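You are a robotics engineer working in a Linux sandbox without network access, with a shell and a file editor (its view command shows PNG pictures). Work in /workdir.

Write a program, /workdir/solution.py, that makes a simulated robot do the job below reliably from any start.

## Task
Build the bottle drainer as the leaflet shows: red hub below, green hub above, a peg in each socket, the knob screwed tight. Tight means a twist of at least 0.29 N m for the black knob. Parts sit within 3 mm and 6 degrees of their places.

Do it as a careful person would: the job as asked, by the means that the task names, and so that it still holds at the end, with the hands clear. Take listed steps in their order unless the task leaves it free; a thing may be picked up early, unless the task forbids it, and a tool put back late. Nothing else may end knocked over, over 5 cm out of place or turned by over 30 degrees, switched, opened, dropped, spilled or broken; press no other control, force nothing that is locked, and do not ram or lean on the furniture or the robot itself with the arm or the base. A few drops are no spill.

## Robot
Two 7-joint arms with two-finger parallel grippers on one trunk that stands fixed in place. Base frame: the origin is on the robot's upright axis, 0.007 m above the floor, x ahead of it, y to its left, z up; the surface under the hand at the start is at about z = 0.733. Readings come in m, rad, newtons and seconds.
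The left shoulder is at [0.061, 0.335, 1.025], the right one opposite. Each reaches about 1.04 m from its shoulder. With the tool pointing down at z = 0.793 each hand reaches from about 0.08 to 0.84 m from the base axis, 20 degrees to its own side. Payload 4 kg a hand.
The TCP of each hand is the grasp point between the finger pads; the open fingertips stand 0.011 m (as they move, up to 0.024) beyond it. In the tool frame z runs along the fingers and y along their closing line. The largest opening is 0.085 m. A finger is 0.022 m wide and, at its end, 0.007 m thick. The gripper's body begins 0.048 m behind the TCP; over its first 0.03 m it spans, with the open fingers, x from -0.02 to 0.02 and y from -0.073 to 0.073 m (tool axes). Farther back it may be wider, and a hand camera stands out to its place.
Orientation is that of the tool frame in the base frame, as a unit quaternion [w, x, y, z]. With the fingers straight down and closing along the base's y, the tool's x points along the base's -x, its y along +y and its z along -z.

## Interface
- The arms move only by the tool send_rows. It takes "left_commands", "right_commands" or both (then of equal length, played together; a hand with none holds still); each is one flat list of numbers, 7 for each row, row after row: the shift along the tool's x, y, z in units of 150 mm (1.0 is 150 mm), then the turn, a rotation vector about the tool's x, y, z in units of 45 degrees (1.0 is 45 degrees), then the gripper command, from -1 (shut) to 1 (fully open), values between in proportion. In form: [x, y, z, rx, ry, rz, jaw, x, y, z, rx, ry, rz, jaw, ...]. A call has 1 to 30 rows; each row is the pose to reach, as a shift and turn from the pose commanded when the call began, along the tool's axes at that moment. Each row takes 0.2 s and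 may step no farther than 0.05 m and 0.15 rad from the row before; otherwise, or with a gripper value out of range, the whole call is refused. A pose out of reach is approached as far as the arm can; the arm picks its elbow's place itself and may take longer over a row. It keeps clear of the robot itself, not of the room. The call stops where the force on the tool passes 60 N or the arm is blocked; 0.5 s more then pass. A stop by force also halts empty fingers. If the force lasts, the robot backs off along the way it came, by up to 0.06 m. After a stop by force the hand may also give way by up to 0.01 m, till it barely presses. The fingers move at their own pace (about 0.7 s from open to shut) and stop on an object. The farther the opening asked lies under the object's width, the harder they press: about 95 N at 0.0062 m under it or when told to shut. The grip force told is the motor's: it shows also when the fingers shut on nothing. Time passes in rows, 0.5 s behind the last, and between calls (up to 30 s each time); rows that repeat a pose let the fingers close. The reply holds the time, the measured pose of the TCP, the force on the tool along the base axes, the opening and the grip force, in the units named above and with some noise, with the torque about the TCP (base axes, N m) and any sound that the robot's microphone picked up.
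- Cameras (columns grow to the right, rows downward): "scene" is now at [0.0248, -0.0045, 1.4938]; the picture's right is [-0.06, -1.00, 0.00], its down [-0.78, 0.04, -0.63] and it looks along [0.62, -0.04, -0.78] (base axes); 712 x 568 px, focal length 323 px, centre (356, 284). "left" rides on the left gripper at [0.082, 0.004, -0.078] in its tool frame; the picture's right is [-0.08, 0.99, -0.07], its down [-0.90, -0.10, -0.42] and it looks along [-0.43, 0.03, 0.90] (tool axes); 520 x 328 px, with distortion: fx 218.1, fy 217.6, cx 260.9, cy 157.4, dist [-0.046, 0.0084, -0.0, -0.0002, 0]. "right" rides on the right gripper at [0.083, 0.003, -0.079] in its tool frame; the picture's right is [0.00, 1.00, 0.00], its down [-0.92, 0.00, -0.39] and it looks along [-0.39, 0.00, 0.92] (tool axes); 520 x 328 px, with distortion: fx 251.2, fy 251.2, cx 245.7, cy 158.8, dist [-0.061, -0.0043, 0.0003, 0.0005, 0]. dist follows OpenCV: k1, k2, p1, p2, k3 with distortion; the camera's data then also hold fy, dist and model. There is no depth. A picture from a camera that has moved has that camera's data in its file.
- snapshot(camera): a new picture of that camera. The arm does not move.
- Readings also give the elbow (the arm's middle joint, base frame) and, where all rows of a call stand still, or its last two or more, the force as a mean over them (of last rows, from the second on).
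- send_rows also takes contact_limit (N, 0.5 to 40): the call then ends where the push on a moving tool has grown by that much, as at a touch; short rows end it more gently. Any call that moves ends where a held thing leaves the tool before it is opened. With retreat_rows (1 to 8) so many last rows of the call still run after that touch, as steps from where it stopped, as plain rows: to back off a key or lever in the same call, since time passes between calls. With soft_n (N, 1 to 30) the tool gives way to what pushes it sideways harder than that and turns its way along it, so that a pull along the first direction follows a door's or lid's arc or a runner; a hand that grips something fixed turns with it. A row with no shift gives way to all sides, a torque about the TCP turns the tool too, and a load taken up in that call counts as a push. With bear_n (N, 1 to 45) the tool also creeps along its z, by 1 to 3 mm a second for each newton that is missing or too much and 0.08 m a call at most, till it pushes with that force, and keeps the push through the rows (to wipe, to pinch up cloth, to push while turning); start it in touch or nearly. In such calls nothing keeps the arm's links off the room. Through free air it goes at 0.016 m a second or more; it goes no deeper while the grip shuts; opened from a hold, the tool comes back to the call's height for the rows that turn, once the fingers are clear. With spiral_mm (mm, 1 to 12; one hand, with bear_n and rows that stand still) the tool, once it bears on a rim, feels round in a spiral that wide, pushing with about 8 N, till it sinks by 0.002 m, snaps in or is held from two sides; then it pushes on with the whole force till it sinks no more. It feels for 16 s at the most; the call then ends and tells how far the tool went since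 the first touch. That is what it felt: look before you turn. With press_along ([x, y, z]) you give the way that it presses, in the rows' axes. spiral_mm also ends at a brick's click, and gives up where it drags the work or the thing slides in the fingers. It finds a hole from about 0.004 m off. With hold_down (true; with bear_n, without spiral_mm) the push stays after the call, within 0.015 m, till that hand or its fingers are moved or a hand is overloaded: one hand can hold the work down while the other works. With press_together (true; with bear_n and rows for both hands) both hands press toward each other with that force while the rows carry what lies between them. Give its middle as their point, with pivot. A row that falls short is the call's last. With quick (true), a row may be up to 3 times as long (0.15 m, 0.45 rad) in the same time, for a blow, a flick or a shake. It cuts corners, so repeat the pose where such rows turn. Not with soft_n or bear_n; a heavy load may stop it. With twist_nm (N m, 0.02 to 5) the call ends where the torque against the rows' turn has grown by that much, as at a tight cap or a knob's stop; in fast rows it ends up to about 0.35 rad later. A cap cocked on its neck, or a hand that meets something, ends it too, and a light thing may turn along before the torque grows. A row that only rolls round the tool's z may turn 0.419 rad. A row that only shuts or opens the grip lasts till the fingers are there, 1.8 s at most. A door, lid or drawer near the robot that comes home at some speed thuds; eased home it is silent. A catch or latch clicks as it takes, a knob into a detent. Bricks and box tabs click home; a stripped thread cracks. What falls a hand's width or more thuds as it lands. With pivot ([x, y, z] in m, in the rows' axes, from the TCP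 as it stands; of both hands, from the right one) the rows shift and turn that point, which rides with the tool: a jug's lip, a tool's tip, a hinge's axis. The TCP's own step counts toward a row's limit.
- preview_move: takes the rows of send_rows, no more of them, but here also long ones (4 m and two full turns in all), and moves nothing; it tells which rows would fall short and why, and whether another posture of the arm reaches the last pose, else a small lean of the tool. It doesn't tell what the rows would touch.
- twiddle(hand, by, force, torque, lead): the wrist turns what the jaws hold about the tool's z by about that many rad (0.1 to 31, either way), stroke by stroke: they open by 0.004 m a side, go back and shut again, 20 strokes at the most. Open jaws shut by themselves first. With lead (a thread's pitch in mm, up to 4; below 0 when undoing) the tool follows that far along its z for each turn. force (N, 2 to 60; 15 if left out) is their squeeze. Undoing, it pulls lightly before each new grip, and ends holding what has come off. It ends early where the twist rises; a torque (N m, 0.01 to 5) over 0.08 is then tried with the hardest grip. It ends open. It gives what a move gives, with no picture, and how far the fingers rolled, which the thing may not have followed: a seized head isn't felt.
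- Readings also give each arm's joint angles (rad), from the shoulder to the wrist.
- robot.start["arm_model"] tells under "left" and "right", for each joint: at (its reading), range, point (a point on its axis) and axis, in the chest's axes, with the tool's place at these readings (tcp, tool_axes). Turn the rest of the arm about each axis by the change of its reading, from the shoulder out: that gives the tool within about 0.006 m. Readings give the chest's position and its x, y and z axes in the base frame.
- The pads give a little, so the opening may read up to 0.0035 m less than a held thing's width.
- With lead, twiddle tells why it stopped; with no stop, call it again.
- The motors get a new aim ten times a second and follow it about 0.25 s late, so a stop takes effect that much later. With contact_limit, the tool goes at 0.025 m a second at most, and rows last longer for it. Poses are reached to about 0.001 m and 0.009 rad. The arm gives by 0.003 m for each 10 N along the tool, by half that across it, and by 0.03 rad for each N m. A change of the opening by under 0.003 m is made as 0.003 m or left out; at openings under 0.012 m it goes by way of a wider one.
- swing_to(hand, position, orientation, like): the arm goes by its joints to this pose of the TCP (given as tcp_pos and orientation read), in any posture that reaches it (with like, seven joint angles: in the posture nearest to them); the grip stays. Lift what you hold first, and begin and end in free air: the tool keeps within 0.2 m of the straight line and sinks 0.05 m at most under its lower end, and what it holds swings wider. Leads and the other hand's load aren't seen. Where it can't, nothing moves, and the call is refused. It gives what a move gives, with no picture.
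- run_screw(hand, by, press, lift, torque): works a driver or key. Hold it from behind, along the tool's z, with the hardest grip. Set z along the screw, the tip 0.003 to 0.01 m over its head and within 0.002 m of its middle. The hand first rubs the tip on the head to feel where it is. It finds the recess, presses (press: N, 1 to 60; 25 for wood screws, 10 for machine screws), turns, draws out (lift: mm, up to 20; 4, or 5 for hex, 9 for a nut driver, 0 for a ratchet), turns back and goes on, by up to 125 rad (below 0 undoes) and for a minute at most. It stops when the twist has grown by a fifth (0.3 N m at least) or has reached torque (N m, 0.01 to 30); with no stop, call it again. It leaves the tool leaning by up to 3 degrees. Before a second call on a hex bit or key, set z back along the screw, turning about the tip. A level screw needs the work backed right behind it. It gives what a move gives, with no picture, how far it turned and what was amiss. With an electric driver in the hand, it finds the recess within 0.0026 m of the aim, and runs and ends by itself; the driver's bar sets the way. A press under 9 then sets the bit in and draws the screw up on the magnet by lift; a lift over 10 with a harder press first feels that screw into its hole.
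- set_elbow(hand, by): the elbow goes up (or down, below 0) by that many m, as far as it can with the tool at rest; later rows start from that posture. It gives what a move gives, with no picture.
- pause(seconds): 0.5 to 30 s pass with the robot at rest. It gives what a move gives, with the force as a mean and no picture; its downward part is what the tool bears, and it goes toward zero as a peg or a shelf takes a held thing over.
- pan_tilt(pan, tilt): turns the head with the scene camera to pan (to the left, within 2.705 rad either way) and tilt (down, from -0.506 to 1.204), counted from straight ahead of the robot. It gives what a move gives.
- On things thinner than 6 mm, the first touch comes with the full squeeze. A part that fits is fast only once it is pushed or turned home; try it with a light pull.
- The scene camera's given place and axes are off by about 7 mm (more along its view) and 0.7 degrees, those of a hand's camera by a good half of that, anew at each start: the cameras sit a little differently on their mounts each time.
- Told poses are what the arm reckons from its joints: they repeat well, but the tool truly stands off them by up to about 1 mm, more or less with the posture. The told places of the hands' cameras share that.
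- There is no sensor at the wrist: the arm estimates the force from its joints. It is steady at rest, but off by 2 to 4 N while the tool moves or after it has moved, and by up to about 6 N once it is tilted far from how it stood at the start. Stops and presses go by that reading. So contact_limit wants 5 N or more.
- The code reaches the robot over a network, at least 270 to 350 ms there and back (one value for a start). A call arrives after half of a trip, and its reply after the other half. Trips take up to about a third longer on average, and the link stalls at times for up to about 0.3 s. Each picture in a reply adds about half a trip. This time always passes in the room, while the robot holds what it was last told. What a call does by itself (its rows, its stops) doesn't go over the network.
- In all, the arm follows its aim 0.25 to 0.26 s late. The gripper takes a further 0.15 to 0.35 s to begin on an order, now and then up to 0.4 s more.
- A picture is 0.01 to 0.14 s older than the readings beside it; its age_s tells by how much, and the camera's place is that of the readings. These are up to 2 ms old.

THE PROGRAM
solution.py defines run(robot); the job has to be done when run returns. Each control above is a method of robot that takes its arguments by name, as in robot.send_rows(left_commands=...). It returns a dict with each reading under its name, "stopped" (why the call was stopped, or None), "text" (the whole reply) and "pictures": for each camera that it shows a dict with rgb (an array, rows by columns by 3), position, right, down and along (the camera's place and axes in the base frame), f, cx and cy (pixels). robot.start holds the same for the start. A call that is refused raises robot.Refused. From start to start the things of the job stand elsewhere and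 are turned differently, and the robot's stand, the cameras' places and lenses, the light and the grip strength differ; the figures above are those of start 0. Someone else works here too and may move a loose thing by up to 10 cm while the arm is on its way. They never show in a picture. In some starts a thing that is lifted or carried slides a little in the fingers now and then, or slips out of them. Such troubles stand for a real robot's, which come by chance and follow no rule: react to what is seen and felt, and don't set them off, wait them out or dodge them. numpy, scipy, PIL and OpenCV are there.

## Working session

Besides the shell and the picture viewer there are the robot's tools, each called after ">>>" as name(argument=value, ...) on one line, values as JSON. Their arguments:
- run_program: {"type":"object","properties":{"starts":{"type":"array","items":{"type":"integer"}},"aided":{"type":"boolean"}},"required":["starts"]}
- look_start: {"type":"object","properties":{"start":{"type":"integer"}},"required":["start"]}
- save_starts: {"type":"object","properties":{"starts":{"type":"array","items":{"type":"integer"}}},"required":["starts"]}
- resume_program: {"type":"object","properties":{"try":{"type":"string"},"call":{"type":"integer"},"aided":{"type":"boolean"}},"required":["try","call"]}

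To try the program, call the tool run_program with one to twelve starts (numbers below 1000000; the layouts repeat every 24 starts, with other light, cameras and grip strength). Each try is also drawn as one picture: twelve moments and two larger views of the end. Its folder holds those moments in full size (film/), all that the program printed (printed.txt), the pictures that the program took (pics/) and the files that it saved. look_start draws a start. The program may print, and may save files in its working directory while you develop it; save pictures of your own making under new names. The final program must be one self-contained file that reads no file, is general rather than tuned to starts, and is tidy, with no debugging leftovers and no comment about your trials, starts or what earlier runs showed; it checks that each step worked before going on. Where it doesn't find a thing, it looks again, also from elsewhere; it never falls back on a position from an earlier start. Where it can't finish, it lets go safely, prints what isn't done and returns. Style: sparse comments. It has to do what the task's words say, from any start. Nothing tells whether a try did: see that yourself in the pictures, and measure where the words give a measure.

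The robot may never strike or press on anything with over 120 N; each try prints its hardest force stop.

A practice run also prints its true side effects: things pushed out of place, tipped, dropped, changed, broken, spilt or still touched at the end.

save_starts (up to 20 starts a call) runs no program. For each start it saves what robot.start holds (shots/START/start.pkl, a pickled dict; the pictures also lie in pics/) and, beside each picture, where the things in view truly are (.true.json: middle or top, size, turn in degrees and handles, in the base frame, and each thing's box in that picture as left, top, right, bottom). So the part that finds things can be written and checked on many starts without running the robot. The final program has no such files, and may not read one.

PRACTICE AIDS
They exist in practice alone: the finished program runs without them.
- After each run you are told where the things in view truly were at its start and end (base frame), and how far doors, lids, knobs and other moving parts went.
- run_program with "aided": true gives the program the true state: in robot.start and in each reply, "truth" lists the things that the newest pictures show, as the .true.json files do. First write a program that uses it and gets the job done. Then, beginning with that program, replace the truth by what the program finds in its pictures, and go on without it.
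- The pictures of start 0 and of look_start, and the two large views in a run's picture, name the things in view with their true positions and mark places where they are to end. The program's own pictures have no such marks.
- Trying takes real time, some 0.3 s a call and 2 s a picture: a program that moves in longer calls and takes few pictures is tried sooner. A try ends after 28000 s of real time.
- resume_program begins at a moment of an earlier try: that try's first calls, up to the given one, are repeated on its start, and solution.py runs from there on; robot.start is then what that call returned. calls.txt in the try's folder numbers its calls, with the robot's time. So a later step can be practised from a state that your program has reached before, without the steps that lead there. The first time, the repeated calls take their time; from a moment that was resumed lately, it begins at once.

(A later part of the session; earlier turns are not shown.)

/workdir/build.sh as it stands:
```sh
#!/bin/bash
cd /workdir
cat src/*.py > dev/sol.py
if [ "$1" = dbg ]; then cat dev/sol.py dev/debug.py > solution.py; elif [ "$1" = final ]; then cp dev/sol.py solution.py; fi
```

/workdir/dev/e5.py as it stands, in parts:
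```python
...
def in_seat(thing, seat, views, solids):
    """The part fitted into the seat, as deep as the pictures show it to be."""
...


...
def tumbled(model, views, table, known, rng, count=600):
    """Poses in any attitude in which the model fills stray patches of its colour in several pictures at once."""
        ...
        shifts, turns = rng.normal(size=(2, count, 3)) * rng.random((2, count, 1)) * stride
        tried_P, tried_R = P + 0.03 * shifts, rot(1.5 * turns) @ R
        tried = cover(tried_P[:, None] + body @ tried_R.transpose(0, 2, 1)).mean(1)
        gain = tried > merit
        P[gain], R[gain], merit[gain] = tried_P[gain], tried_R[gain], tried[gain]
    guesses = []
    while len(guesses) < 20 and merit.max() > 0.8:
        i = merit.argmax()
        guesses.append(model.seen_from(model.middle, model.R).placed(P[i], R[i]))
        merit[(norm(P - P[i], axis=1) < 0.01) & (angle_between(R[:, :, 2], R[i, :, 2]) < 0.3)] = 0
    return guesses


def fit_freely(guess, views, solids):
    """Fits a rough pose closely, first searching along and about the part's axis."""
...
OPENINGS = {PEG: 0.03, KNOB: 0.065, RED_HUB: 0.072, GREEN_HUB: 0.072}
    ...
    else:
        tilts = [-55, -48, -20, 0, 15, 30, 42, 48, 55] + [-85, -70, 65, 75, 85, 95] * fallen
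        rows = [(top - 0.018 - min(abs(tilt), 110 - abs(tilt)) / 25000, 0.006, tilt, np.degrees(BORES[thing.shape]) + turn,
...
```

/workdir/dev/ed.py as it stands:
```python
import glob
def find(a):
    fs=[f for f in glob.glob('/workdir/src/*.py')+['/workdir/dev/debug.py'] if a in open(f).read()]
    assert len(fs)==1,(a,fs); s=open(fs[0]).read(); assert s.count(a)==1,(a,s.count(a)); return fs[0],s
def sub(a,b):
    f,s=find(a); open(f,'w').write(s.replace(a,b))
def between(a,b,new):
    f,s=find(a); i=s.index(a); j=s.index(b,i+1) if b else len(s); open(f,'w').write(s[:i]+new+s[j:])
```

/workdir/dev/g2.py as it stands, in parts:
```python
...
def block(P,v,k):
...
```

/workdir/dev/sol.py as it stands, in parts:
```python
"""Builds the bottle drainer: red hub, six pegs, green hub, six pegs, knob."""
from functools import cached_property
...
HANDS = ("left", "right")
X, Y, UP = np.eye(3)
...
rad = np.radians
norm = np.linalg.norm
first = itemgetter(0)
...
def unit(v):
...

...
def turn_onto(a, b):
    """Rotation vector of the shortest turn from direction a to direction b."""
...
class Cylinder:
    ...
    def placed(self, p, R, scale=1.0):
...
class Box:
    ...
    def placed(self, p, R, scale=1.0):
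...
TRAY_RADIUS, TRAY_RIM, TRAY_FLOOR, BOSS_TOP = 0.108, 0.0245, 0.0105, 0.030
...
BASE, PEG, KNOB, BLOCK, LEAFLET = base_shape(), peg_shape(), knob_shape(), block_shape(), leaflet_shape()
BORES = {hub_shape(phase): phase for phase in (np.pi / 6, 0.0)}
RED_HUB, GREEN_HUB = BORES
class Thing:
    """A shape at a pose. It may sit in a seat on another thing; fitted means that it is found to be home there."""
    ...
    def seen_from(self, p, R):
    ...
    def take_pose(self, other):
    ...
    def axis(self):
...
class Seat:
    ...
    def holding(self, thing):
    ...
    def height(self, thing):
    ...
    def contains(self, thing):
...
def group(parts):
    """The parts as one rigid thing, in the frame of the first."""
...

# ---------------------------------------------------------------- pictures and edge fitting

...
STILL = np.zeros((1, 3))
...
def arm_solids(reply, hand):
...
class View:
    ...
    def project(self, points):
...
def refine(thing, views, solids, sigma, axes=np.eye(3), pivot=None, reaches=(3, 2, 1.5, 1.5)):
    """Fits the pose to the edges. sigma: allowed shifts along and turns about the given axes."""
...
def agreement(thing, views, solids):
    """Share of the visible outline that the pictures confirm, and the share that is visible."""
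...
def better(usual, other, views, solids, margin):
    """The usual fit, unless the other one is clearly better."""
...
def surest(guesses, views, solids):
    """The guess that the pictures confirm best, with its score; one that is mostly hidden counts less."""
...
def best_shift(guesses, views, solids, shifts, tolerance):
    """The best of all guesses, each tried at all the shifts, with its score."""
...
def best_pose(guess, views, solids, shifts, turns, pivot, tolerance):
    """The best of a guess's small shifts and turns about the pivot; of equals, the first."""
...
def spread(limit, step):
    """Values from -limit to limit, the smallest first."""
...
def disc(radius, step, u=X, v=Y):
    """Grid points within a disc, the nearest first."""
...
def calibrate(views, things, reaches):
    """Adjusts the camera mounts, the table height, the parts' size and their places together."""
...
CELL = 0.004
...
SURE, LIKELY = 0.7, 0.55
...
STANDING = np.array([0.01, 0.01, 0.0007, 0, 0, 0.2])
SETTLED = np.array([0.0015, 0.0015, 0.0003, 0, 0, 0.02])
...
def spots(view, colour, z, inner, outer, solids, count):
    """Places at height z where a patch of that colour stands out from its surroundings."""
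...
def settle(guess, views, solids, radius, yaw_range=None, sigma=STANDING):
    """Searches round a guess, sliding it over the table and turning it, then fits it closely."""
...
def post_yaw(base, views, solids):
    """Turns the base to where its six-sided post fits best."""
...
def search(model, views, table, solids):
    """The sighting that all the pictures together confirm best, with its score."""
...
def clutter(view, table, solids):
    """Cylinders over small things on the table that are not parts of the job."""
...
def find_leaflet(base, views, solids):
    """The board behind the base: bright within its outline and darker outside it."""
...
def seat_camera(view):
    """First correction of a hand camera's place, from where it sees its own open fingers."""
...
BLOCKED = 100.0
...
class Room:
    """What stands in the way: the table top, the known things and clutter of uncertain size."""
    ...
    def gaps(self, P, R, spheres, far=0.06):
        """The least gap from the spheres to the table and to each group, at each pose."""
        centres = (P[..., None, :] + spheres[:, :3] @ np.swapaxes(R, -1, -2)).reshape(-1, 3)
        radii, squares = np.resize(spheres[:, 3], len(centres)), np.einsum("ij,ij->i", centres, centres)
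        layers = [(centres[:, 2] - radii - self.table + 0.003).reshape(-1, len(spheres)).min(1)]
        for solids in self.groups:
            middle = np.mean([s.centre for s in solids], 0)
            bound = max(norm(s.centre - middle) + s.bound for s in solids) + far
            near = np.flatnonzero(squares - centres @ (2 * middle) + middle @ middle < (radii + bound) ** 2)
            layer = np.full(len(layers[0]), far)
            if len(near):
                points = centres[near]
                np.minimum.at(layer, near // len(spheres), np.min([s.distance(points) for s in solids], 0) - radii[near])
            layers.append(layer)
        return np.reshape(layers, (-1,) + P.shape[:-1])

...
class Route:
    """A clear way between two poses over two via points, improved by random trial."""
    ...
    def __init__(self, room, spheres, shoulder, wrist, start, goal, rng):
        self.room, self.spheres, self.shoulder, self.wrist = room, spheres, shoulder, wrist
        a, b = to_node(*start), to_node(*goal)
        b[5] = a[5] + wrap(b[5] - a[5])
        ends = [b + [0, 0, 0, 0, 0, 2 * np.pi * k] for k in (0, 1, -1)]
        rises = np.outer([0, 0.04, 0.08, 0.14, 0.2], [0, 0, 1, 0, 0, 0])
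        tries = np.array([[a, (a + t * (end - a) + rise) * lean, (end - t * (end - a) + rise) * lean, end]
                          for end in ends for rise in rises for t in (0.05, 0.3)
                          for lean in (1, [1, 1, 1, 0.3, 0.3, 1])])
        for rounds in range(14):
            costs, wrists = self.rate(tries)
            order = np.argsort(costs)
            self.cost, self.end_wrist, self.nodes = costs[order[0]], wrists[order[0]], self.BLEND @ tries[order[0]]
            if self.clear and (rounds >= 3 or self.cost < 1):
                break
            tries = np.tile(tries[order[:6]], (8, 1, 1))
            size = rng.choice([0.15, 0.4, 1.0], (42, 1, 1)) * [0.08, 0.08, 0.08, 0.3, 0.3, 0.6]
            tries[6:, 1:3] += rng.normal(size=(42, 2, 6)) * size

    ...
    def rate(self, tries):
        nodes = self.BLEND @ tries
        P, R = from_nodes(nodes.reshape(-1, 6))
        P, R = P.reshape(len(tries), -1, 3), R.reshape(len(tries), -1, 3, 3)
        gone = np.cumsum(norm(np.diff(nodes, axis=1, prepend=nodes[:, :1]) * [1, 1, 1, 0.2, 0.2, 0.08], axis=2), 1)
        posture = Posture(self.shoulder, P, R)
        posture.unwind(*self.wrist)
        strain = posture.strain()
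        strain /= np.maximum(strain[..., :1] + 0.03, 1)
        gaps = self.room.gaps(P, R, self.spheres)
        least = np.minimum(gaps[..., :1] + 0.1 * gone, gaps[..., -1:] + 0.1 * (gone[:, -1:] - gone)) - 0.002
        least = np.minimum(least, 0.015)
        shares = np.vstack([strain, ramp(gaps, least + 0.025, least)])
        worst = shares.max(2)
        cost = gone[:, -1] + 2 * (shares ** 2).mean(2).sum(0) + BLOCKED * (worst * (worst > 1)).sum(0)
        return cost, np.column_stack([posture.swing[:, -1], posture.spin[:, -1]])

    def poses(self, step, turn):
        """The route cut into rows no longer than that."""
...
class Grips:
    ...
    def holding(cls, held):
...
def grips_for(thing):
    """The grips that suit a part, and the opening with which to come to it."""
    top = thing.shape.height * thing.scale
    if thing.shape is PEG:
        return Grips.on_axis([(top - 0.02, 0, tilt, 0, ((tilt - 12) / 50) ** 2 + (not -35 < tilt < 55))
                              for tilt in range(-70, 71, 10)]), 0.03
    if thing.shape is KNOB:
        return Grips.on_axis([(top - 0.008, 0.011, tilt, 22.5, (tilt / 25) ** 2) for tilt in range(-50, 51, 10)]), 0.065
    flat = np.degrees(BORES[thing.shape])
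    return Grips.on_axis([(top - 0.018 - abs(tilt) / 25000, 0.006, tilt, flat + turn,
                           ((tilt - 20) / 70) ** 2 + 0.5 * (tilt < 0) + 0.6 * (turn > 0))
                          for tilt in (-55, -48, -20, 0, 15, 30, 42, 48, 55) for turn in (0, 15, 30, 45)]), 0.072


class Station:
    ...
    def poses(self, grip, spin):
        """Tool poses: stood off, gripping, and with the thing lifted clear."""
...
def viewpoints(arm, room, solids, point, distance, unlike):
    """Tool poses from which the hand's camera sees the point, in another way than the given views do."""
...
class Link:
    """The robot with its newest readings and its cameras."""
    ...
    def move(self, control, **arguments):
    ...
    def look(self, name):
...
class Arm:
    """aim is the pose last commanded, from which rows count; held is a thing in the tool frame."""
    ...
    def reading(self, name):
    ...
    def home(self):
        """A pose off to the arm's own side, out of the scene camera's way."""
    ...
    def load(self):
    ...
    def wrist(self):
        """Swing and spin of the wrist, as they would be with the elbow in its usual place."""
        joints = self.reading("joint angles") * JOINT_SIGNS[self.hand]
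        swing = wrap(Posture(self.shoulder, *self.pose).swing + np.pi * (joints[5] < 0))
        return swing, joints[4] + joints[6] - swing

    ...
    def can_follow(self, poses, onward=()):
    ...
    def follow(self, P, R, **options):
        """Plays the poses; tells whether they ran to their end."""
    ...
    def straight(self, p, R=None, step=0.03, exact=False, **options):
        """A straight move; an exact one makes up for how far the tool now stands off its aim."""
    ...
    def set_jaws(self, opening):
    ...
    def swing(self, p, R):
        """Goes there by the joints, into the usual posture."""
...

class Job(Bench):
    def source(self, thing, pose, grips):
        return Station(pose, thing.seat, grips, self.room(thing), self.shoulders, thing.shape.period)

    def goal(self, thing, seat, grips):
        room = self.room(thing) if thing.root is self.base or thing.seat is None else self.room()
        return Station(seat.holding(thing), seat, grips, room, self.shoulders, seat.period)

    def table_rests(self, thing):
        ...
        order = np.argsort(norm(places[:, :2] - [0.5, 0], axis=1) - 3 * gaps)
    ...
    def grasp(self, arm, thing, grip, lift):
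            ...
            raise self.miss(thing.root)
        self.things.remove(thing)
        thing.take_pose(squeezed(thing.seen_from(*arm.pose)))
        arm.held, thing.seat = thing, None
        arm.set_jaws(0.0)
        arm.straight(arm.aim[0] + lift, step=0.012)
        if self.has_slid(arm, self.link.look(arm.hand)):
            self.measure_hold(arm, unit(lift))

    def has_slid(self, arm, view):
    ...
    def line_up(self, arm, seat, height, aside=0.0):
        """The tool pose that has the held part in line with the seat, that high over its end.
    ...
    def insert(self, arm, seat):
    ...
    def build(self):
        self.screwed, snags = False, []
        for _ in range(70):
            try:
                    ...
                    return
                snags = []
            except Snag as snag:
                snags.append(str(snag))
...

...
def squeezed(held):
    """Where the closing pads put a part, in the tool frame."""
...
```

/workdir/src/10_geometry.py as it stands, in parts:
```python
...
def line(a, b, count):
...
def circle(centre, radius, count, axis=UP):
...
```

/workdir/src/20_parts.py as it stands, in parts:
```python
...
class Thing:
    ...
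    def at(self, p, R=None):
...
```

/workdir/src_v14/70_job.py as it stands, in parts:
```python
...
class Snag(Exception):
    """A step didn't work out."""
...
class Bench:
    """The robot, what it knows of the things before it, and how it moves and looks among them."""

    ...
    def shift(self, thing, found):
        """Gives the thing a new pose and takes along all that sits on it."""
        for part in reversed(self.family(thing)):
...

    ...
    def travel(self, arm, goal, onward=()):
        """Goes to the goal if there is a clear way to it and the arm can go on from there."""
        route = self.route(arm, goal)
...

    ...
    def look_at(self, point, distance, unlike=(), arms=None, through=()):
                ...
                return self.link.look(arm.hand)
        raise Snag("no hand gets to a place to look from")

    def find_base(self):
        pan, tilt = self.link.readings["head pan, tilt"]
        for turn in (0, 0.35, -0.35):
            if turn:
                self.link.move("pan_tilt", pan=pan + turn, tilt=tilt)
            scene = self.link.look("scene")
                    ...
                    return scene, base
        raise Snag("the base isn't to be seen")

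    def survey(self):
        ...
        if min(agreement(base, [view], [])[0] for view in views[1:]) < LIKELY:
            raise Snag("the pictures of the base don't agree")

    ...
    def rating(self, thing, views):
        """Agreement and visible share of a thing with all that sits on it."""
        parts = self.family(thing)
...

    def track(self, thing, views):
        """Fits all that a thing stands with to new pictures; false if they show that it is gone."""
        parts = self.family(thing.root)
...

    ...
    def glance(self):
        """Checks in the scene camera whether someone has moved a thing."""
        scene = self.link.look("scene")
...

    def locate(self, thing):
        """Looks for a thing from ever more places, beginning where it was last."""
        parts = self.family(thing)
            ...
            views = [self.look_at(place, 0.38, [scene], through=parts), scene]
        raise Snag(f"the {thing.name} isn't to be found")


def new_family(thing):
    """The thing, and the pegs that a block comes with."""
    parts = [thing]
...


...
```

```bash
cd /workdir && cat > src/70_bench.py <<'EOF'
# ---------------------------------------------------------------- keeping track of the table

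class Bench:
    """The robot, what it knows of the things before it, and how it moves and looks among them."""

    def __init__(self, robot):
        self.link = Link(robot)
        self.arms = [Arm(self.link, hand) for hand in HANDS]
        self.shoulders = {arm: arm.shoulder for arm in self.arms}
        self.rng = np.random.default_rng(0)
        self.table, self.base = 0.74, None
        self.things, self.lost, self.places = [], [], []
        self.clutter = [Box([0.8, 0, self.table], [0.55, 1.0, 0.15])]

    def other(self, arm):
        return self.arms[arm is self.arms[0]]

    def family(self, thing):
        return [thing] + [part for child in self.things if child.seat and child.seat.host is thing
                          for part in self.family(child)]

    def vacant(self, shape):
        taken = {thing.seat for thing in self.things}
        return [seat for thing in self.things for seat in thing.seats if seat.takes is shape and seat not in taken]

    def solids(self, *excluded):
        things = self.things + [arm.load for arm in self.arms if arm.held not in (None, *excluded)]
        return [solid for thing in things if thing not in excluded for solid in thing.solids]

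    def keep_out(self, thing):
        """The space that a thing may take up if someone has moved it."""
        tops = np.array([part.top for part in self.family(thing)]) - thing.p
        return Cylinder(thing.p, thing.p + max(*tops[:, 2], 0.02) * UP, 0.11 + norm(tops[:, :2], axis=1).max())

    def room(self, *excluded, mover=None):
        groups = [thing.bulk for thing in self.things if thing not in excluded]
        groups += [[self.keep_out(thing)] for thing in self.lost]
        if mover:
            other = self.other(mover)
            groups.append(arm_solids(self.link.readings, other.hand) + (other.load.bulk if other.held else []))
        return Room(self.table, groups, self.clutter)

    def shift(self, thing, found):
        """Gives the thing a new pose and takes along all that sits on it."""
        for part in reversed(self.family(thing)):
            part.take_pose(part.seen_from(thing.p, thing.R).placed(found.p, found.R))

    def miss(self, thing):
        """Notes that a thing has to be looked for; gives the snag to raise."""
        thing.seat, thing.fitted = None, False
        self.lost.append(thing)
        return Snag(f"the {thing.name} isn't where it should be")

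    def route(self, arm, goal):
        return Route(self.room(mover=arm), arm.spheres, arm.shoulder, arm.wrist, arm.aim, goal, self.rng)

    def travel(self, arm, goal, onward=()):
        """Goes to the goal if there is a clear way to it and the arm can go on from there."""
        route = self.route(arm, goal)
        P, R = route.poses(0.04, 0.14)
        return route.clear and arm.can_follow([*zip(P, R)], onward) and arm.follow(P, R)

    def park(self, arm):
        for _ in range(4):
            if norm(arm.pose[0] - arm.home[0]) < 0.02 or self.travel(arm, arm.home):
                break
            route = self.route(arm, arm.home)
            if route.clear:
                arm.follow(*route.poses(0.03, 0.1))
            else:
                arm.back_off()
        if min(arm.reading("joint angles")[[1, 5]]) < 0:
            arm.swing(*arm.home)

    def park_both(self):
        for arm in self.arms:
            self.park(arm)

    def look_at(self, point, distance, unlike=(), through=(), arm=None):
        """A picture from the given hand, or else from the empty hand that suits best."""
        viewers = [arm] if arm else [viewer for viewer in self.arms if not viewer.held]
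        options = []
        for viewer in viewers:
            solids = self.solids(*through) + (arm_solids(self.link.readings, self.other(arm).hand) if arm else [])
            options += viewpoints(viewer, self.room(mover=arm), solids, point, distance, unlike)
        for _, viewer, pose in sorted(options, key=first):
            if not arm:
                self.park(self.other(viewer))
            if self.travel(viewer, pose):
                return self.link.look(viewer.hand)
        raise Snag("no hand gets to a place to look from")

    def find_base(self):
        self.park_both()
        pan, tilt = self.link.robot.start["head pan, tilt"]
        for turn in (0, 0.35, -0.35):
            if abs(self.link.readings["head pan, tilt"][0] - pan - turn) > 0.1:
                self.link.move("pan_tilt", pan=pan + turn, tilt=tilt)
            scene = self.link.look("scene")
            for p, _ in spots(scene, "red", self.table + 0.02, 0.09, 0.135, [], 3):
                guess = Thing("base", BASE, p - 0.02 * UP, np.eye(3), 0.97)
                base = settle(guess, [scene], [], 0.02, 0, STANDING * [1, 1, 10, 1, 1, 1])
                if agreement(base, [scene], [])[0] > 0.45:
                    return scene, base
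        raise Snag("the base isn't to be seen")

    def measure_base(self):
        """Finds the base and calibrates all cameras on it. Gives it with the pictures, the scene camera's first."""
        start = self.link.robot.start
        for name, camera in self.link.cameras.items():
            camera.fix = np.zeros(6)
            if name in HANDS:
                seat_camera(View(camera, start["pictures"][name], start))
        scene, early = self.find_base()
        self.things, self.lost, views = [early, find_leaflet(early, [scene], early.solids)], [early], []
        for arm in self.arms:
            own, beside = [], early.p + [0, 0.09 * np.sign(arm.shoulder[1]), 0.06]
            for point, distance in [(beside, 0.35)] * 3 + [(early.p + 0.13 * UP, 0.26)]:
                own.append(self.look_at(point, distance, own, [early], arm))
            views += own
            self.park(arm)
        scene, rough = self.find_base()
        if norm(scene.project(rough.point(TRAY_RIM * UP)) - scene.project(early.point(TRAY_RIM * UP))) > 1.2:
            raise Snag("the base was moved while the robot looked at it")

        guesses = [Thing("base", BASE, [*rough.p[:2], self.table + rise], np.eye(3), scale)
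                   for rise in np.linspace(-0.018, 0.018, 7) for scale in (0.92, 0.97, 1.02)]
        base = best_shift(guesses, views, [], disc(0.045, 0.004), 3)[1]
        calibrate(views, [base], (6, 5, 4, 3))
        base = post_yaw(base, views, [])
        sights = [unit(thing.point(TRAY_RIM * UP) - scene.eye) for thing in (rough, base)]
        scene.camera.fix[3:] += turn_onto(*sights) @ scene.R
        calibrate([scene, *views], [base], (3, 2, 1.5))
        if min(agreement(base, [view], [])[0] for view in views) < LIKELY:
            raise Snag("the pictures of the base don't agree")
        return base, [scene, *views]

    def survey(self):
        base, views = self.measure_base()
        leaflet = find_leaflet(base, views[:1], base.solids)
        self.things, self.lost, found, missing = [base, leaflet], [], {base: base}, []
        for name, shape in [("block", BLOCK), ("block", BLOCK), ("red hub", RED_HUB), ("green hub", GREEN_HUB),
                            ("knob", KNOB)]:
            parts = with_pegs(Thing(name, shape, base.p, np.eye(3), base.scale))
            score, whole = search(group(parts), views, base.p[2], self.solids())
            if score > LIKELY:
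                self.things += parts
                self.shift(parts[0], whole)
                found[parts[0]] = whole
            else:
                self.lost.append(parts[0])
                missing += parts
        calibrate(views, list(found.values()), (3, 2, 1.5, 1.5))
        for thing, whole in found.items():
            self.shift(thing, whole)
            for part in self.family(thing):
                part.scale = base.scale
        leaflet.take_pose(refine(leaflet, views, self.solids(leaflet), STANDING, reaches=(5, 3, 2)))
        self.base, self.table, self.places = base, base.p[2], [thing.p for thing in found]
        self.clutter = clutter(views[0], self.table, [solid for thing in self.things for solid in thing.bulk])
        self.things += missing

    def rating(self, thing, views):
        """Agreement and visible share of a thing with all that sits on it."""
        parts = self.family(thing)
        return agreement(group(parts), views, self.solids(*parts))

    def track(self, thing, views):
        """Fits all that a thing stands with to new pictures; false if they show that it is gone."""
        parts = self.family(thing.root)
        whole, solids = group(parts), self.solids(*parts)
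        if agreement(whole, views, solids)[1] < 0.15:
            return True
        fit = refine(whole, views, solids, SETTLED, pivot=whole.middle)
        if agreement(fit, views, solids)[0] < SURE:
            fit = better(fit, settle(whole, views, solids, 0.02, rad(10)), views, solids, 0.1)
        if agreement(fit, views, solids)[0] < 0.5:
            return False
        self.shift(parts[0], fit)
        for hub in parts[1:]:
            if hub.shape in BORES and self.rating(hub, views)[1] > 0.25:
                self.take_up_play(hub, views)
        return self.rating(parts[0], views)[0] > LIKELY

    def take_up_play(self, hub, views):
        parts = self.family(hub)
        whole, solids, sigma = group(parts), self.solids(*parts), [0.0002, 0.0002, 0, 0, 0, 0.02]
        turned = best_pose(whole, views, solids, STILL, np.outer(spread(0.1, 0.012), UP), whole.p, 1.5)
        fits = [refine(guess, views, solids, sigma) for guess in (whole, turned)]
        self.shift(hub, better(*fits, views, solids, 0.05))

    def glance(self):
        """Checks in the scene camera whether someone has moved a thing."""
        scene = self.link.look("scene")
        for thing in self.things:
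            if thing.seat or thing.shape in (LEAFLET, PEG) or thing.axis[2] < 0.95:
                continue
            parts = self.family(thing)
            whole, solids = group(parts), self.solids(*parts)
            score, seen = agreement(refine(whole, [scene], solids, SETTLED), [scene], solids)
            if score < 0.45 and seen > 0.6:
                new_score, found = search(whole, [scene], self.table, solids)
                if new_score > max(LIKELY, score + 0.2) and norm(found.p - thing.p) > 0.015:
                    raise self.miss(thing)

    def find(self, thing, views):
        """The pose of a missing thing that the pictures confirm best: in a seat, standing or fallen."""
        parts = self.family(thing)
        whole, solids = group(parts), self.solids(*parts)
        seated = [in_seat(seat.holding(thing), seat, views, solids) for seat in self.vacant(thing.shape)]
        best = surest(seated, views, solids)
        if best[0] < SURE and thing.shape is not PEG:
            best = max(best, search(whole, views, self.table, solids), key=first)
        if best[0] < SURE and whole.shape in OPENINGS and len(views) > 1:
            known = self.solids(thing, *[block for block in self.things if block.shape is BLOCK])
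            fits = [fit_freely(guess, views, solids) for guess in tumbled(thing, views, self.table, known, self.rng)]
            score, fallen = surest(fits, views, solids)
            best = max(best, (score - 0.05, fallen), key=first)
        return best

    def locate(self, thing):
        """Looks for a thing from ever more places, beginning where it was last."""
        parts = self.family(thing)
        self.park_both()
        scene, views = self.link.look("scene"), []
        places = [thing.p] * 3 + [self.base.p] * 2
        places += [np.array([x, y, self.table]) for x in (0.72, 0.45) for y in (0, -0.3, 0.3) for _ in range(2)]
        for place in places:
            score, found = self.find(thing, [*views[:3], scene])
            if score > 0.5:
                self.shift(thing, found)
                for count in range(2):
                    views.insert(0, self.look_at(found.middle, 0.29, views[:count], parts))
                score, found = self.find(thing, [*views[:2], scene])
                if score > 0.58:
                    self.shift(thing, found)
                    thing.seat = next((seat for seat in self.vacant(thing.shape) if seat.contains(thing)), None)
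                    thing.fitted = thing.shape is not KNOB and self.is_home(thing)
                    return self.lost.remove(thing)
            with suppress(Snag):
                views.insert(0, self.look_at(place, 0.4, views[:2], parts))
        raise Snag(f"the {thing.name} isn't to be found")

    def is_home(self, thing):
        return thing.seat is not None and thing.root is self.base and thing.seat.height(thing) < 0.003


def with_pegs(thing):
    """The thing, and the pegs that a block comes with."""
    parts = [thing]
    for seat in thing.seats if thing.shape is BLOCK else []:
        parts.append(seat.holding(Thing("peg", PEG, thing.p, thing.R, thing.scale)))
        parts[-1].seat = seat
    return parts


EOF
cp src_v14/[1-6]*.py src/; cd dev; sed -i "s|^    assert len(fs)==1|    fs=[f for f in fs if 'src' in f] or fs\n    assert len(fs)==1|" ed.py; python e5.py; cd ..; ./build.sh dbg; python -c "import solution"; awk 'length>120' dev/sol.py
cat > dev/fake.py <<'EOF'
"""smoke test: replays pictures of an old run by nearest pose? no - only checks names"""
import ast,builtins,sys
src=open('/workdir/dev/sol.py').read(); tree=ast.parse(src); G={}; exec(src,G)
stores={n.id for n in ast.walk(tree) if isinstance(n,ast.Name) and not isinstance(n.ctx,ast.Load)}|{a.arg for a in ast.walk(tree) if isinstance(a,ast.arg)}|{n.name for n in ast.walk(tree) if isinstance(n,(ast.FunctionDef,ast.ExceptHandler))}
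loads={n.id for n in ast.walk(tree) if isinstance(n,ast.Name) and isinstance(n.ctx,ast.Load)}
attrs={n.attr for n in ast.walk(tree) if isinstance(n,ast.Attribute) and isinstance(n.ctx,ast.Load)}
defs={n.name for n in ast.walk(tree) if isinstance(n,ast.FunctionDef)}|{n.attr for n in ast.walk(tree) if isinstance(n,ast.Attribute) and not isinstance(n.ctx,ast.Load)}
print('undefined',loads-stores-set(G)-set(dir(builtins)))
print('unused',(set(G)|defs|stores)-loads-attrs-{'_','__init__','__doc__','__builtins__','run',None})
own={n.attr for n in ast.walk(tree) if isinstance(n,ast.Attribute) and isinstance(n.value,ast.Name) and n.value.id in('self','arm','thing','seat','view')}
print('unknown attrs',own-defs)
EOF
python dev/fake.py
```

```text
    body = np.vstack([np.linspace(rod.a, rod.b, 10)[1:-1] + rng.permutation(circle(0, rod.radius - CELL, 8, rod.axis)[0])
        from_trunk = np.minimum(norm((self.wrist - self.shoulder)[..., :2], axis=-1), norm(self.wrist[..., :2], axis=-1))
                np.minimum.at(layer, near // len(spheres), np.min([s.distance(points) for s in solids], 0) - radii[near])
        rows = [(top - 0.02, 0, tilt, 0, ((tilt - 12) / 50) ** 2 + (not -35 < tilt < 55)) for tilt in range(-70, 71, 10)]
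        rows = [(top - 0.018 - min(abs(tilt), 110 - abs(tilt)) / 25000, 0.006, tilt, np.degrees(BORES[thing.shape]) + turn,
        return {self.hand + "_commands": np.column_stack([(P - p) @ frame / 0.15, turns / rad(45), jaw]).ravel().tolist()}
            arm.straight(*self.line_up(arm, seat, max(seat.depth, seat.height(arm.load)) + HOVER, aside), 0.015, exact=True)
undefined set()
unused {'end_wrist'}
unknown attrs {'BLEND'}
```

```bash
cd /workdir/dev && python - <<'EOF'
from ed import *
sub('''        self.things.remove(thing)
        thing.take_pose(squeezed(thing.seen_from(*arm.pose)))
        arm.held, thing.seat = thing, None
        arm.set_jaws(0.0)
''','''        arm.set_jaws(0.0)
        self.things.remove(thing)
        thing.take_pose(squeezed(thing.seen_from(*arm.pose)))
        arm.held, thing.seat = thing, None
''')
sub('''class Job(Bench):
''','''class Job(Bench):
    def __init__(self, robot):
        super().__init__(robot)
        self.screwed = False

''')
sub("        self.screwed, snags = False, []\n","        snags = []\n")
sub('''            costs, wrists = self.rate(tries)
            order = np.argsort(costs)
            self.cost, self.end_wrist, self.nodes = costs[order[0]], wrists[order[0]], self.BLEND @ tries[order[0]]
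''','''            costs = self.rate(tries)
            order = np.argsort(costs)
            self.cost, self.nodes = costs[order[0]], self.BLEND @ tries[order[0]]
''')
sub('''        cost = gone[:, -1] + 2 * (shares ** 2).mean(2).sum(0) + BLOCKED * (worst * (worst > 1)).sum(0)
        return cost, np.column_stack([posture.swing[:, -1], posture.spin[:, -1]])
''','''        return gone[:, -1] + 2 * (shares ** 2).mean(2).sum(0) + BLOCKED * (worst * (worst > 1)).sum(0)
''')
sub('''    body = np.vstack([np.linspace(rod.a, rod.b, 10)[1:-1] + rng.permutation(circle(0, rod.radius - CELL, 8, rod.axis)[0])
                      for rod in model.seen_from(model.middle, model.R).solids])
''','''    centred = model.seen_from(model.middle, model.R)
    body = np.vstack([line(rod.a, rod.b, 8)[0] + rng.permutation(circle(0, rod.radius - CELL, 8, rod.axis)[0])
                      for rod in centred.solids])
''')
sub("guesses.append(model.seen_from(model.middle, model.R).placed(P[i], R[i]))","guesses.append(centred.placed(P[i], R[i]))")
sub('''        from_trunk = np.minimum(norm((self.wrist - self.shoulder)[..., :2], axis=-1), norm(self.wrist[..., :2], axis=-1))
''','''        from_trunk = np.minimum(*(norm((self.wrist - point)[..., :2], axis=-1) for point in (0, self.shoulder)))
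''')
sub('''                points = centres[near]
                np.minimum.at(layer, near // len(spheres), np.min([s.distance(points) for s in solids], 0) - radii[near])
''','''                points = centres[near]
                distances = np.min([solid.distance(points) for solid in solids], 0)
                np.minimum.at(layer, near // len(spheres), distances - radii[near])
''')
sub('''        rows = [(top - 0.02, 0, tilt, 0, ((tilt - 12) / 50) ** 2 + (not -35 < tilt < 55)) for tilt in range(-70, 71, 10)]
''','''        rows = [(top - 0.02, 0, tilt, 0, ((tilt - 12) / 50) ** 2 + (not -35 < tilt < 55))
                for tilt in range(-70, 71, 10)]
''')
sub('''        rows = [(top - 0.018 - min(abs(tilt), 110 - abs(tilt)) / 25000, 0.006, tilt, np.degrees(BORES[thing.shape]) + turn,
''','''        flat = np.degrees(BORES[thing.shape])
        rows = [(top - 0.018 - min(abs(tilt), 110 - abs(tilt)) / 25000, 0.006, tilt, flat + turn,
''')
sub("[-85, -70, 65, 75, 85, 95] * fallen","[-85, -70, 65, 75, 85, 95] * bool(fallen)")
sub('''        return {self.hand + "_commands": np.column_stack([(P - p) @ frame / 0.15, turns / rad(45), jaw]).ravel().tolist()}
''','''        rows = np.column_stack([(P - p) @ frame / 0.15, turns / rad(45), jaw])
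        return {self.hand + "_commands": rows.ravel().tolist()}
''')
sub('''            arm.straight(*self.line_up(arm, seat, max(seat.depth, seat.height(arm.load)) + HOVER, aside), 0.015, exact=True)
''','''            clear = max(seat.depth, seat.height(arm.load)) + HOVER
            arm.straight(*self.line_up(arm, seat, clear, aside), 0.015, exact=True)
''')
EOF
cd ..; ./build.sh dbg; python dev/fake.py
```

```text
undefined set()
unused set()
unknown attrs {'BLEND'}
```

>>> run_program(starts=[97,103], aided=true)

```text
start 97: the program ran to its end; ended at 549 s after 304 calls; force stops 0; side effects: bt hub2 is still touched; picture: runs/015_start97/film.png
truly, at the start (base frame, m): drainer base middle [0.681, -0.007, 0.839], turned -45.0 degrees; white peg middle [0.566, 0.249, 0.804], turned 18.0 degrees; white peg middle [0.617, 0.245, 0.804], turned -72.0 degrees; white peg middle [0.668, 0.242, 0.804], turned -10.0 degrees; white peg middle [0.563, 0.2, 0.804], turned 89.0 degrees; white peg middle [0.614, 0.197, 0.804], turned 154.0 degrees; white peg middle [0.665, 0.194, 0.804], turned 93.0 degrees; red hub middle [0.459, 0.239, 0.775], turned -115.0 degrees; white peg middle [0.597, -0.221, 0.804], turned -53.0 degrees; white peg middle [0.648, -0.219, 0.804], turned -14.0 degrees; white peg middle [0.698, -0.216, 0.804], turned 75.0 degrees; white peg middle [0.599, -0.27, 0.804], turned -80.0 degrees; white peg middle [0.65, -0.268, 0.804], turned 22.0 degrees; white peg middle [0.701, -0.265, 0.804], turned -92.0 degrees; green hub middle [0.456, -0.083, 0.775], turned 173.0 degrees; black knob middle [0.602, -0.343, 0.749], turned -84.0 degrees
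truly, at the end (base frame, m): drainer base middle [0.681, -0.007, 0.839], turned -45.0 degrees; white peg middle [0.612, -0.025, 0.826], turned -5.0 degrees; white peg middle [0.617, 0.245, 0.804], turned -72.0 degrees; white peg middle [0.667, 0.242, 0.804], turned -10.0 degrees; white peg middle [0.699, 0.063, 0.826], turned 118.0 degrees; white peg middle [0.614, 0.197, 0.804], turned 154.0 degrees; white peg middle [0.664, 0.194, 0.804], turned 93.0 degrees; red hub middle [0.681, -0.006, 0.806], turned 135.0 degrees; white peg middle [0.75, 0.012, 0.826], turned -13.0 degrees; white peg middle [0.63, 0.044, 0.826], turned 19.0 degrees; white peg middle [0.663, -0.076, 0.826], turned 90.0 degrees; white peg middle [0.732, -0.057, 0.826], turned -77.0 degrees; white peg middle [0.652, -0.268, 0.804], turned 23.0 degrees; white peg middle [0.702, -0.265, 0.804], turned -91.0 degrees; green hub middle [0.292, -0.759, 1.052], turned 72.0 degrees; black knob middle [0.602, -0.343, 0.749], turned -84.0 degrees
truly, parts that move: green mailer right front ear turns from 90 (shut) to 0 (open) degrees: -0 at the start, -0 to -0 on the way, -0 at the end; green mailer front wall turns from 90 (shut) to 0 (open) degrees: 0 at the start, 0 to 0 on the way, 0 at the end
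Giving up: no hand gets to a place to look from.
Not in place: green hub, knob, peg, peg, peg, peg, peg, peg.
SNAG no hand gets to a place to look from | SNAG no hand gets to a place to look from | MEASURED d [0. 0. 0.] r [0. 0. 0.] | peg err [-1.9  0.3 -0.5 | SNAG no hand gets to a place to look from | SNAG no hand gets to a place to look from | SNAG no hand gets to a place to look from | SNAG no hand gets to a place to look from | SNAG no hand gets to a place to look from
calls 305 real 401 cpu 32

start 103: the program ran to its end; ended at 1128 s after 618 calls; force stops 0; side effects: none; picture: runs/015_start103/film.png
truly, at the start (base frame, m): drainer base middle [0.462, -0.152, 0.853], turned -171.0 degrees; white peg middle [0.61, 0.069, 0.818], turned 43.0 degrees; white peg middle [0.659, 0.056, 0.818], turned 73.0 degrees; white peg middle [0.707, 0.043, 0.818], turned -74.0 degrees; white peg middle [0.598, 0.022, 0.818], turned 80.0 degrees; white peg middle [0.646, 0.009, 0.818], turned -41.0 degrees; white peg middle [0.695, -0.004, 0.818], turned -19.0 degrees; red hub middle [0.431, 0.088, 0.79], turned -66.0 degrees; white peg middle [0.504, -0.387, 0.818], turned -101.0 degrees; white peg middle [0.55, -0.367, 0.818], turned -82.0 degrees; white peg middle [0.596, -0.348, 0.818], turned 142.0 degrees; white peg middle [0.522, -0.431, 0.818], turned 119.0 degrees; white peg middle [0.568, -0.412, 0.818], turned -91.0 degrees; white peg middle [0.615, -0.392, 0.818], turned -2.0 degrees; green hub middle [0.354, -0.403, 0.79], turned -127.0 degrees; black knob middle [0.512, -0.548, 0.764], turned -176.0 degrees
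truly, at the end (base frame, m): drainer base middle [0.464, -0.153, 0.853], turned -168.0 degrees; white peg middle [0.395, -0.166, 0.84], turned -32.0 degrees; white peg middle [0.478, -0.222, 0.925], turned 19.0 degrees; white peg middle [0.411, -0.199, 0.925], turned -97.0 degrees; white peg middle [0.488, -0.086, 0.84], turned 86.0 degrees; white peg middle [0.517, -0.106, 0.925], turned -57.0 degrees; white peg middle [0.531, -0.175, 0.925], turned -34.0 degrees; red hub middle [0.464, -0.153, 0.82], turned -49.0 degrees; white peg middle [0.441, -0.22, 0.84], turned -67.0 degrees; white peg middle [0.397, -0.129, 0.925], turned -4.0 degrees; white peg middle [0.45, -0.083, 0.925], turned -177.0 degrees; white peg middle [0.534, -0.139, 0.84], turned 109.0 degrees; white peg middle [0.511, -0.206, 0.84], turned -113.0 degrees; white peg middle [0.418, -0.099, 0.84], turned 49.0 degrees; green hub middle [0.464, -0.152, 0.905], turned -109.0 degrees; black knob middle [0.464, -0.153, 0.965], turned -54.0 degrees
truly, parts that move: green mailer front wall turns from 90 (shut) to 0 (open) degrees: 0 at the start, 0 to 0 on the way, 0 at the end
The drainer is built and the knob is tight.
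BALKED knob base 0 h 3.2 | SNAG no hand gets to a place to look from | BALKED knob base 0 h 3.9 | SNAG no hand gets to a place to look from | BALKED knob base 0 h 3.1 | SNAG no hand gets to a place to look from | BALKED knob base 0 h 3.2 | SNAG no hand gets to a place to look from | BALKED knob base 0 h 3.4 | SNAG no hand gets to a place to look from
calls 619 real 1065 cpu 67
```

```bash
cd /workdir && grep -n "SLID\|MEASURED\|SURVEY\|MOVED" runs/015_start97/debug.txt runs/015_start103/debug.txt | cut -c10-200; n=$(grep -n "GRASP knob" runs/015_start103/debug.txt | head -1 | cut -d: -f1); tail -n +$n runs/015_start103/debug.txt | grep "HOLD\|STUD\|BALK\|INSERTED\|TRACK base" | cut -c1-170 | head -40
```

```text
start97/debug.txt:40:SURVEY base err [-0.5 -0.2 -0.5] tilt 0.0/0 dyaw 0.2
start97/debug.txt:41:SURVEY red hub err [-0.5  0.1 -0.5] tilt 0.0/0 dyaw -0.1
start97/debug.txt:42:SURVEY green hub err [ 0.1  0.3 -0.2] tilt 0.0/0 dyaw -0.0
start97/debug.txt:43:SURVEY knob err [-0.5 -1.1 -0.4] tilt 0.0/0 dyaw 1.4
start97/debug.txt:258:HOLD SLID phi 10 ag 0.59 vis 0.71 d [ 0.3 -0.   1.4] r [ 0.  -0.3 -0. ] | peg err [-1.1  1.4  1.3] tilt 39.9/39
start97/debug.txt:267:HOLD SLID phi 10 ag 0.55 vis 0.73 d [-0.1 -0.1  0.1] r [ 0.  -0.1 -0. ] | peg err [-1.1  1.   0. ] tilt 0.2/1
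start97/debug.txt:281:HOLD SLID phi 10 ag 0.66 vis 0.71 d [-0.3 -0.  -0. ] r [ 0.  -0.1 -0. ] | peg err [-1.6  0.6 -0.2] tilt 0.2/2
start97/debug.txt:297:MEASURED d [0. 0. 0.] r [0. 0. 0.] | peg err [-1.9  0.3 -0.5] tilt 0.3/2
start97/debug.txt:301:HOLD SLID phi 9 ag 0.60 vis 0.71 d [-0.7 -0.   0.2] r [ 0.  -0.3 -0. ] | peg err [-0.9  0.3 -0.6] tilt 0.6/2
start97/debug.txt:362:HOLD SLID phi 30 ag 0.40 vis 0.88 d [ 0.8 -0.1 -0.3] r [-0.   0.3 -0.1] | green hub err [-1.9  0.4  2.4] tilt 0.4/3 dyaw 0.1
start97/debug.txt:371:HOLD SLID phi 31 ag 0.50 vis 0.87 d [-0.1  0.1  1.3] r [-0.   0.4  0.2] | green hub err [-0.5 -0.2  1.1] tilt 0.5/3 dyaw 0.1
start97/debug.txt:380:HOLD SLID phi 31 ag 0.44 vis 0.87 d [0.8 0.1 0.7] r [-0.1  0.2 -0.1] | green hub err [-1.1  0.6  1.9] tilt 0.3/6 dyaw -0.1
start97/debug.txt:389:HOLD SLID phi 31 ag 0.41 vis 0.86 d [-0.2  0.1  0.9] r [-0.1 -0.  -0.1] | green hub err [-0.4  0.6  0.8] tilt 0.1/6 dyaw 0.2
start97/debug.txt:398:HOLD SLID phi 31 ag 0.50 vis 0.87 d [-0.6 -0.   1. ] r [-0.  -0.4 -0. ] | green hub err [ 0.7 -0.2  0.8] tilt 0.2/6 dyaw -0.2
start103/debug.txt:40:SURVEY base err [ 0.3  0.8 -1.1] tilt 0.0/0 dyaw 0.9
start103/debug.txt:41:SURVEY red hub err [-0.2  0.1 -0.9] tilt 0.0/0 dyaw 0.5
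start103/debug.txt:42:SURVEY green hub err [ 1.   0.6 -1.4] tilt 0.0/0 dyaw -0.1
start103/debug.txt:43:SURVEY knob err [ 2.  -0.5 -1.4] tilt 0.0/0 dyaw 2.9
HOLD  phi -0 ag 0.58 vis 1.00 d [-0.1 -0.1  0.8] r [0.  0.1 0. ] | knob err [-1.  -1.  -2.5] tilt 0.1/0 dyaw 0.4
HOLD  phi -0 ag 0.55 vis 1.00 d [-0.1 -0.1  0.3] r [ 0.  -0.1  0. ] | knob err [-0.2 -1.1 -1.9] tilt 0.2/0 dyaw 0.8
TRACK base True ag 0.74 vis 0.85 d [ 0.2  0.4 -0. ] r [0. 0. 0.] | base err [ 0.5  0.5 -0.6] tilt 0.0/0 dyaw 0.1
STUD d [ 0.  0. -2.] r [0. 0. 0.]
BALKED knob base 0 h 3.2
HOLD  phi -0 ag 0.72 vis 1.00 d [0.2 0.1 1.5] r [ 0.   0.1 -0. ] | knob err [-0.3 -1.  -2.6] tilt 0.2/0 dyaw 0.9
INSERTED knob table 0 h -1.5
HOLD  phi -0 ag 0.64 vis 1.00 d [-0.4  0.   0.7] r [ 0.  -0.1  0. ] | knob err [ 0.  -1.  -1.5] tilt 0.1/0 dyaw 1.2
HOLD  phi -0 ag 0.59 vis 0.88 d [-1.3  0.2 -1.2] r [ 0.  0. -0.] | knob err [ 0.5 -0.5 -2. ] tilt 0.4/3 dyaw 2.3
TRACK base True ag 0.75 vis 0.86 d [-0.   0.1 -0.1] r [ 0.  0. -0.] | base err [ 0.5  0.6 -0.7] tilt 0.0/0 dyaw 0.1
STUD d [ 0.   0.  -1.4] r [0. 0. 0.]
BALKED knob base 0 h 3.9
HOLD  phi 0 ag 0.61 vis 0.88 d [-0.   0.1  0.9] r [-0.   0.3 -0. ] | knob err [ 0.7 -0.8 -2.1] tilt 0.4/3 dyaw 2.8
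INSERTED knob table 0 h 0.2
HOLD  phi 0 ag 0.66 vis 0.97 d [-0.4 -0.   0.6] r [ 0.  0. -0.] | knob err [ 0.2 -0.4 -1.8] tilt 0.1/0 dyaw 3.5
HOLD  phi 0 ag 0.57 vis 1.00 d [-0.4 -0.1  0.3] r [0.  0.1 0. ] | knob err [-0.6 -1.2 -2.1] tilt 0.2/0 dyaw 4.0
TRACK base True ag 0.77 vis 0.83 d [ 0.2  0.1 -0.1] r [ 0.  0. -0.] | base err [ 0.7  0.8 -0.8] tilt 0.0/0 dyaw 0.1
STUD d [-0.   0.  -1.1] r [0. 0. 0.]
BALKED knob base 0 h 3.1
HOLD  phi 0 ag 0.68 vis 1.00 d [ 0.1 -0.1  0.9] r [0.  0.1 0. ] | knob err [-0.8 -0.5 -2.1] tilt 0.3/1 dyaw 4.0
INSERTED knob table 0 h -1.0
HOLD  phi 0 ag 0.58 vis 1.00 d [-0.3  0.   0.6] r [ 0. -0.  0.] | knob err [-0.3 -0.9 -2.2] tilt 0.0/0 dyaw 3.6
HOLD  phi 0 ag 0.45 vis 0.88 d [-0.3 -0.1 -0.1] r [0.  0.1 0. ] | knob err [-1.2 -1.  -2.1] tilt 0.2/0 dyaw 3.9
TRACK base True ag 0.75 vis 0.83 d [ 0.1  0.  -0. ] r [ 0.  0. -0.] | base err [ 0.7  0.8 -0.8] tilt 0.0/0 dyaw 0.0
STUD d [-0.   0.  -0.6] r [0. 0. 0.]
BALKED knob base 0 h 3.2
HOLD  phi 0 ag 0.58 vis 1.00 d [-0.1 -0.   0.8] r [-0.   0.1  0. ] | knob err [-0.8 -1.  -1.8] tilt 0.2/1 dyaw 3.8
INSERTED knob table 0 h -0.9
HOLD  phi 0 ag 0.58 vis 0.88 d [-0.6 -0.   0.4] r [ 0.  -0.1  0. ] | knob err [ 0.3  0.  -1.2] tilt 0.1/0 dyaw 4.3
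HOLD  phi 0 ag 0.41 vis 0.88 d [-0.2  0.1  0.3] r [-0. -0. -0.] | knob err [ 0.  -0.1 -1.3] tilt 0.1/0 dyaw 4.3
TRACK base True ag 0.75 vis 0.85 d [0.  0.1 0.1] r [-0.  0.  0.] | base err [ 0.7  0.9 -0.7] tilt 0.0/0 dyaw 0.0
STUD d [-0.  -0.  -1.1] r [0. 0. 0.]
BALKED knob base 0 h 3.4
HOLD  phi 0 ag 0.51 vis 1.00 d [0.2 0.1 0.7] r [-0.   0.1 -0. ] | knob err [-0.1 -0.4 -1.5] tilt 0.1/3 dyaw 4.2
INSERTED knob table 0 h 0.1
HOLD  phi 0 ag 0.58 vis 1.00 d [-0.7  0.1  0.5] r [-0. -0.  0.] | knob err [-0.2  0.  -1.2] tilt 0.2/0 dyaw 3.7
HOLD  phi -0 ag 0.50 vis 0.88 d [-0.4  0.   0.1] r [-0.  -0.1  0. ] | knob err [-0.5 -0.1 -1.7] tilt 0.3/3 dyaw 3.0
TRACK base True ag 0.75 vis 0.86 d [ 0.  -0.1  0. ] r [ 0.  0. -0.] | base err [ 0.7  0.8 -0.6] tilt 0.0/0 dyaw 0.0
STUD d [ 0.  -0.  -0.8] r [0. 0. 0.]
INSERTED knob base 0 h -1.8
```

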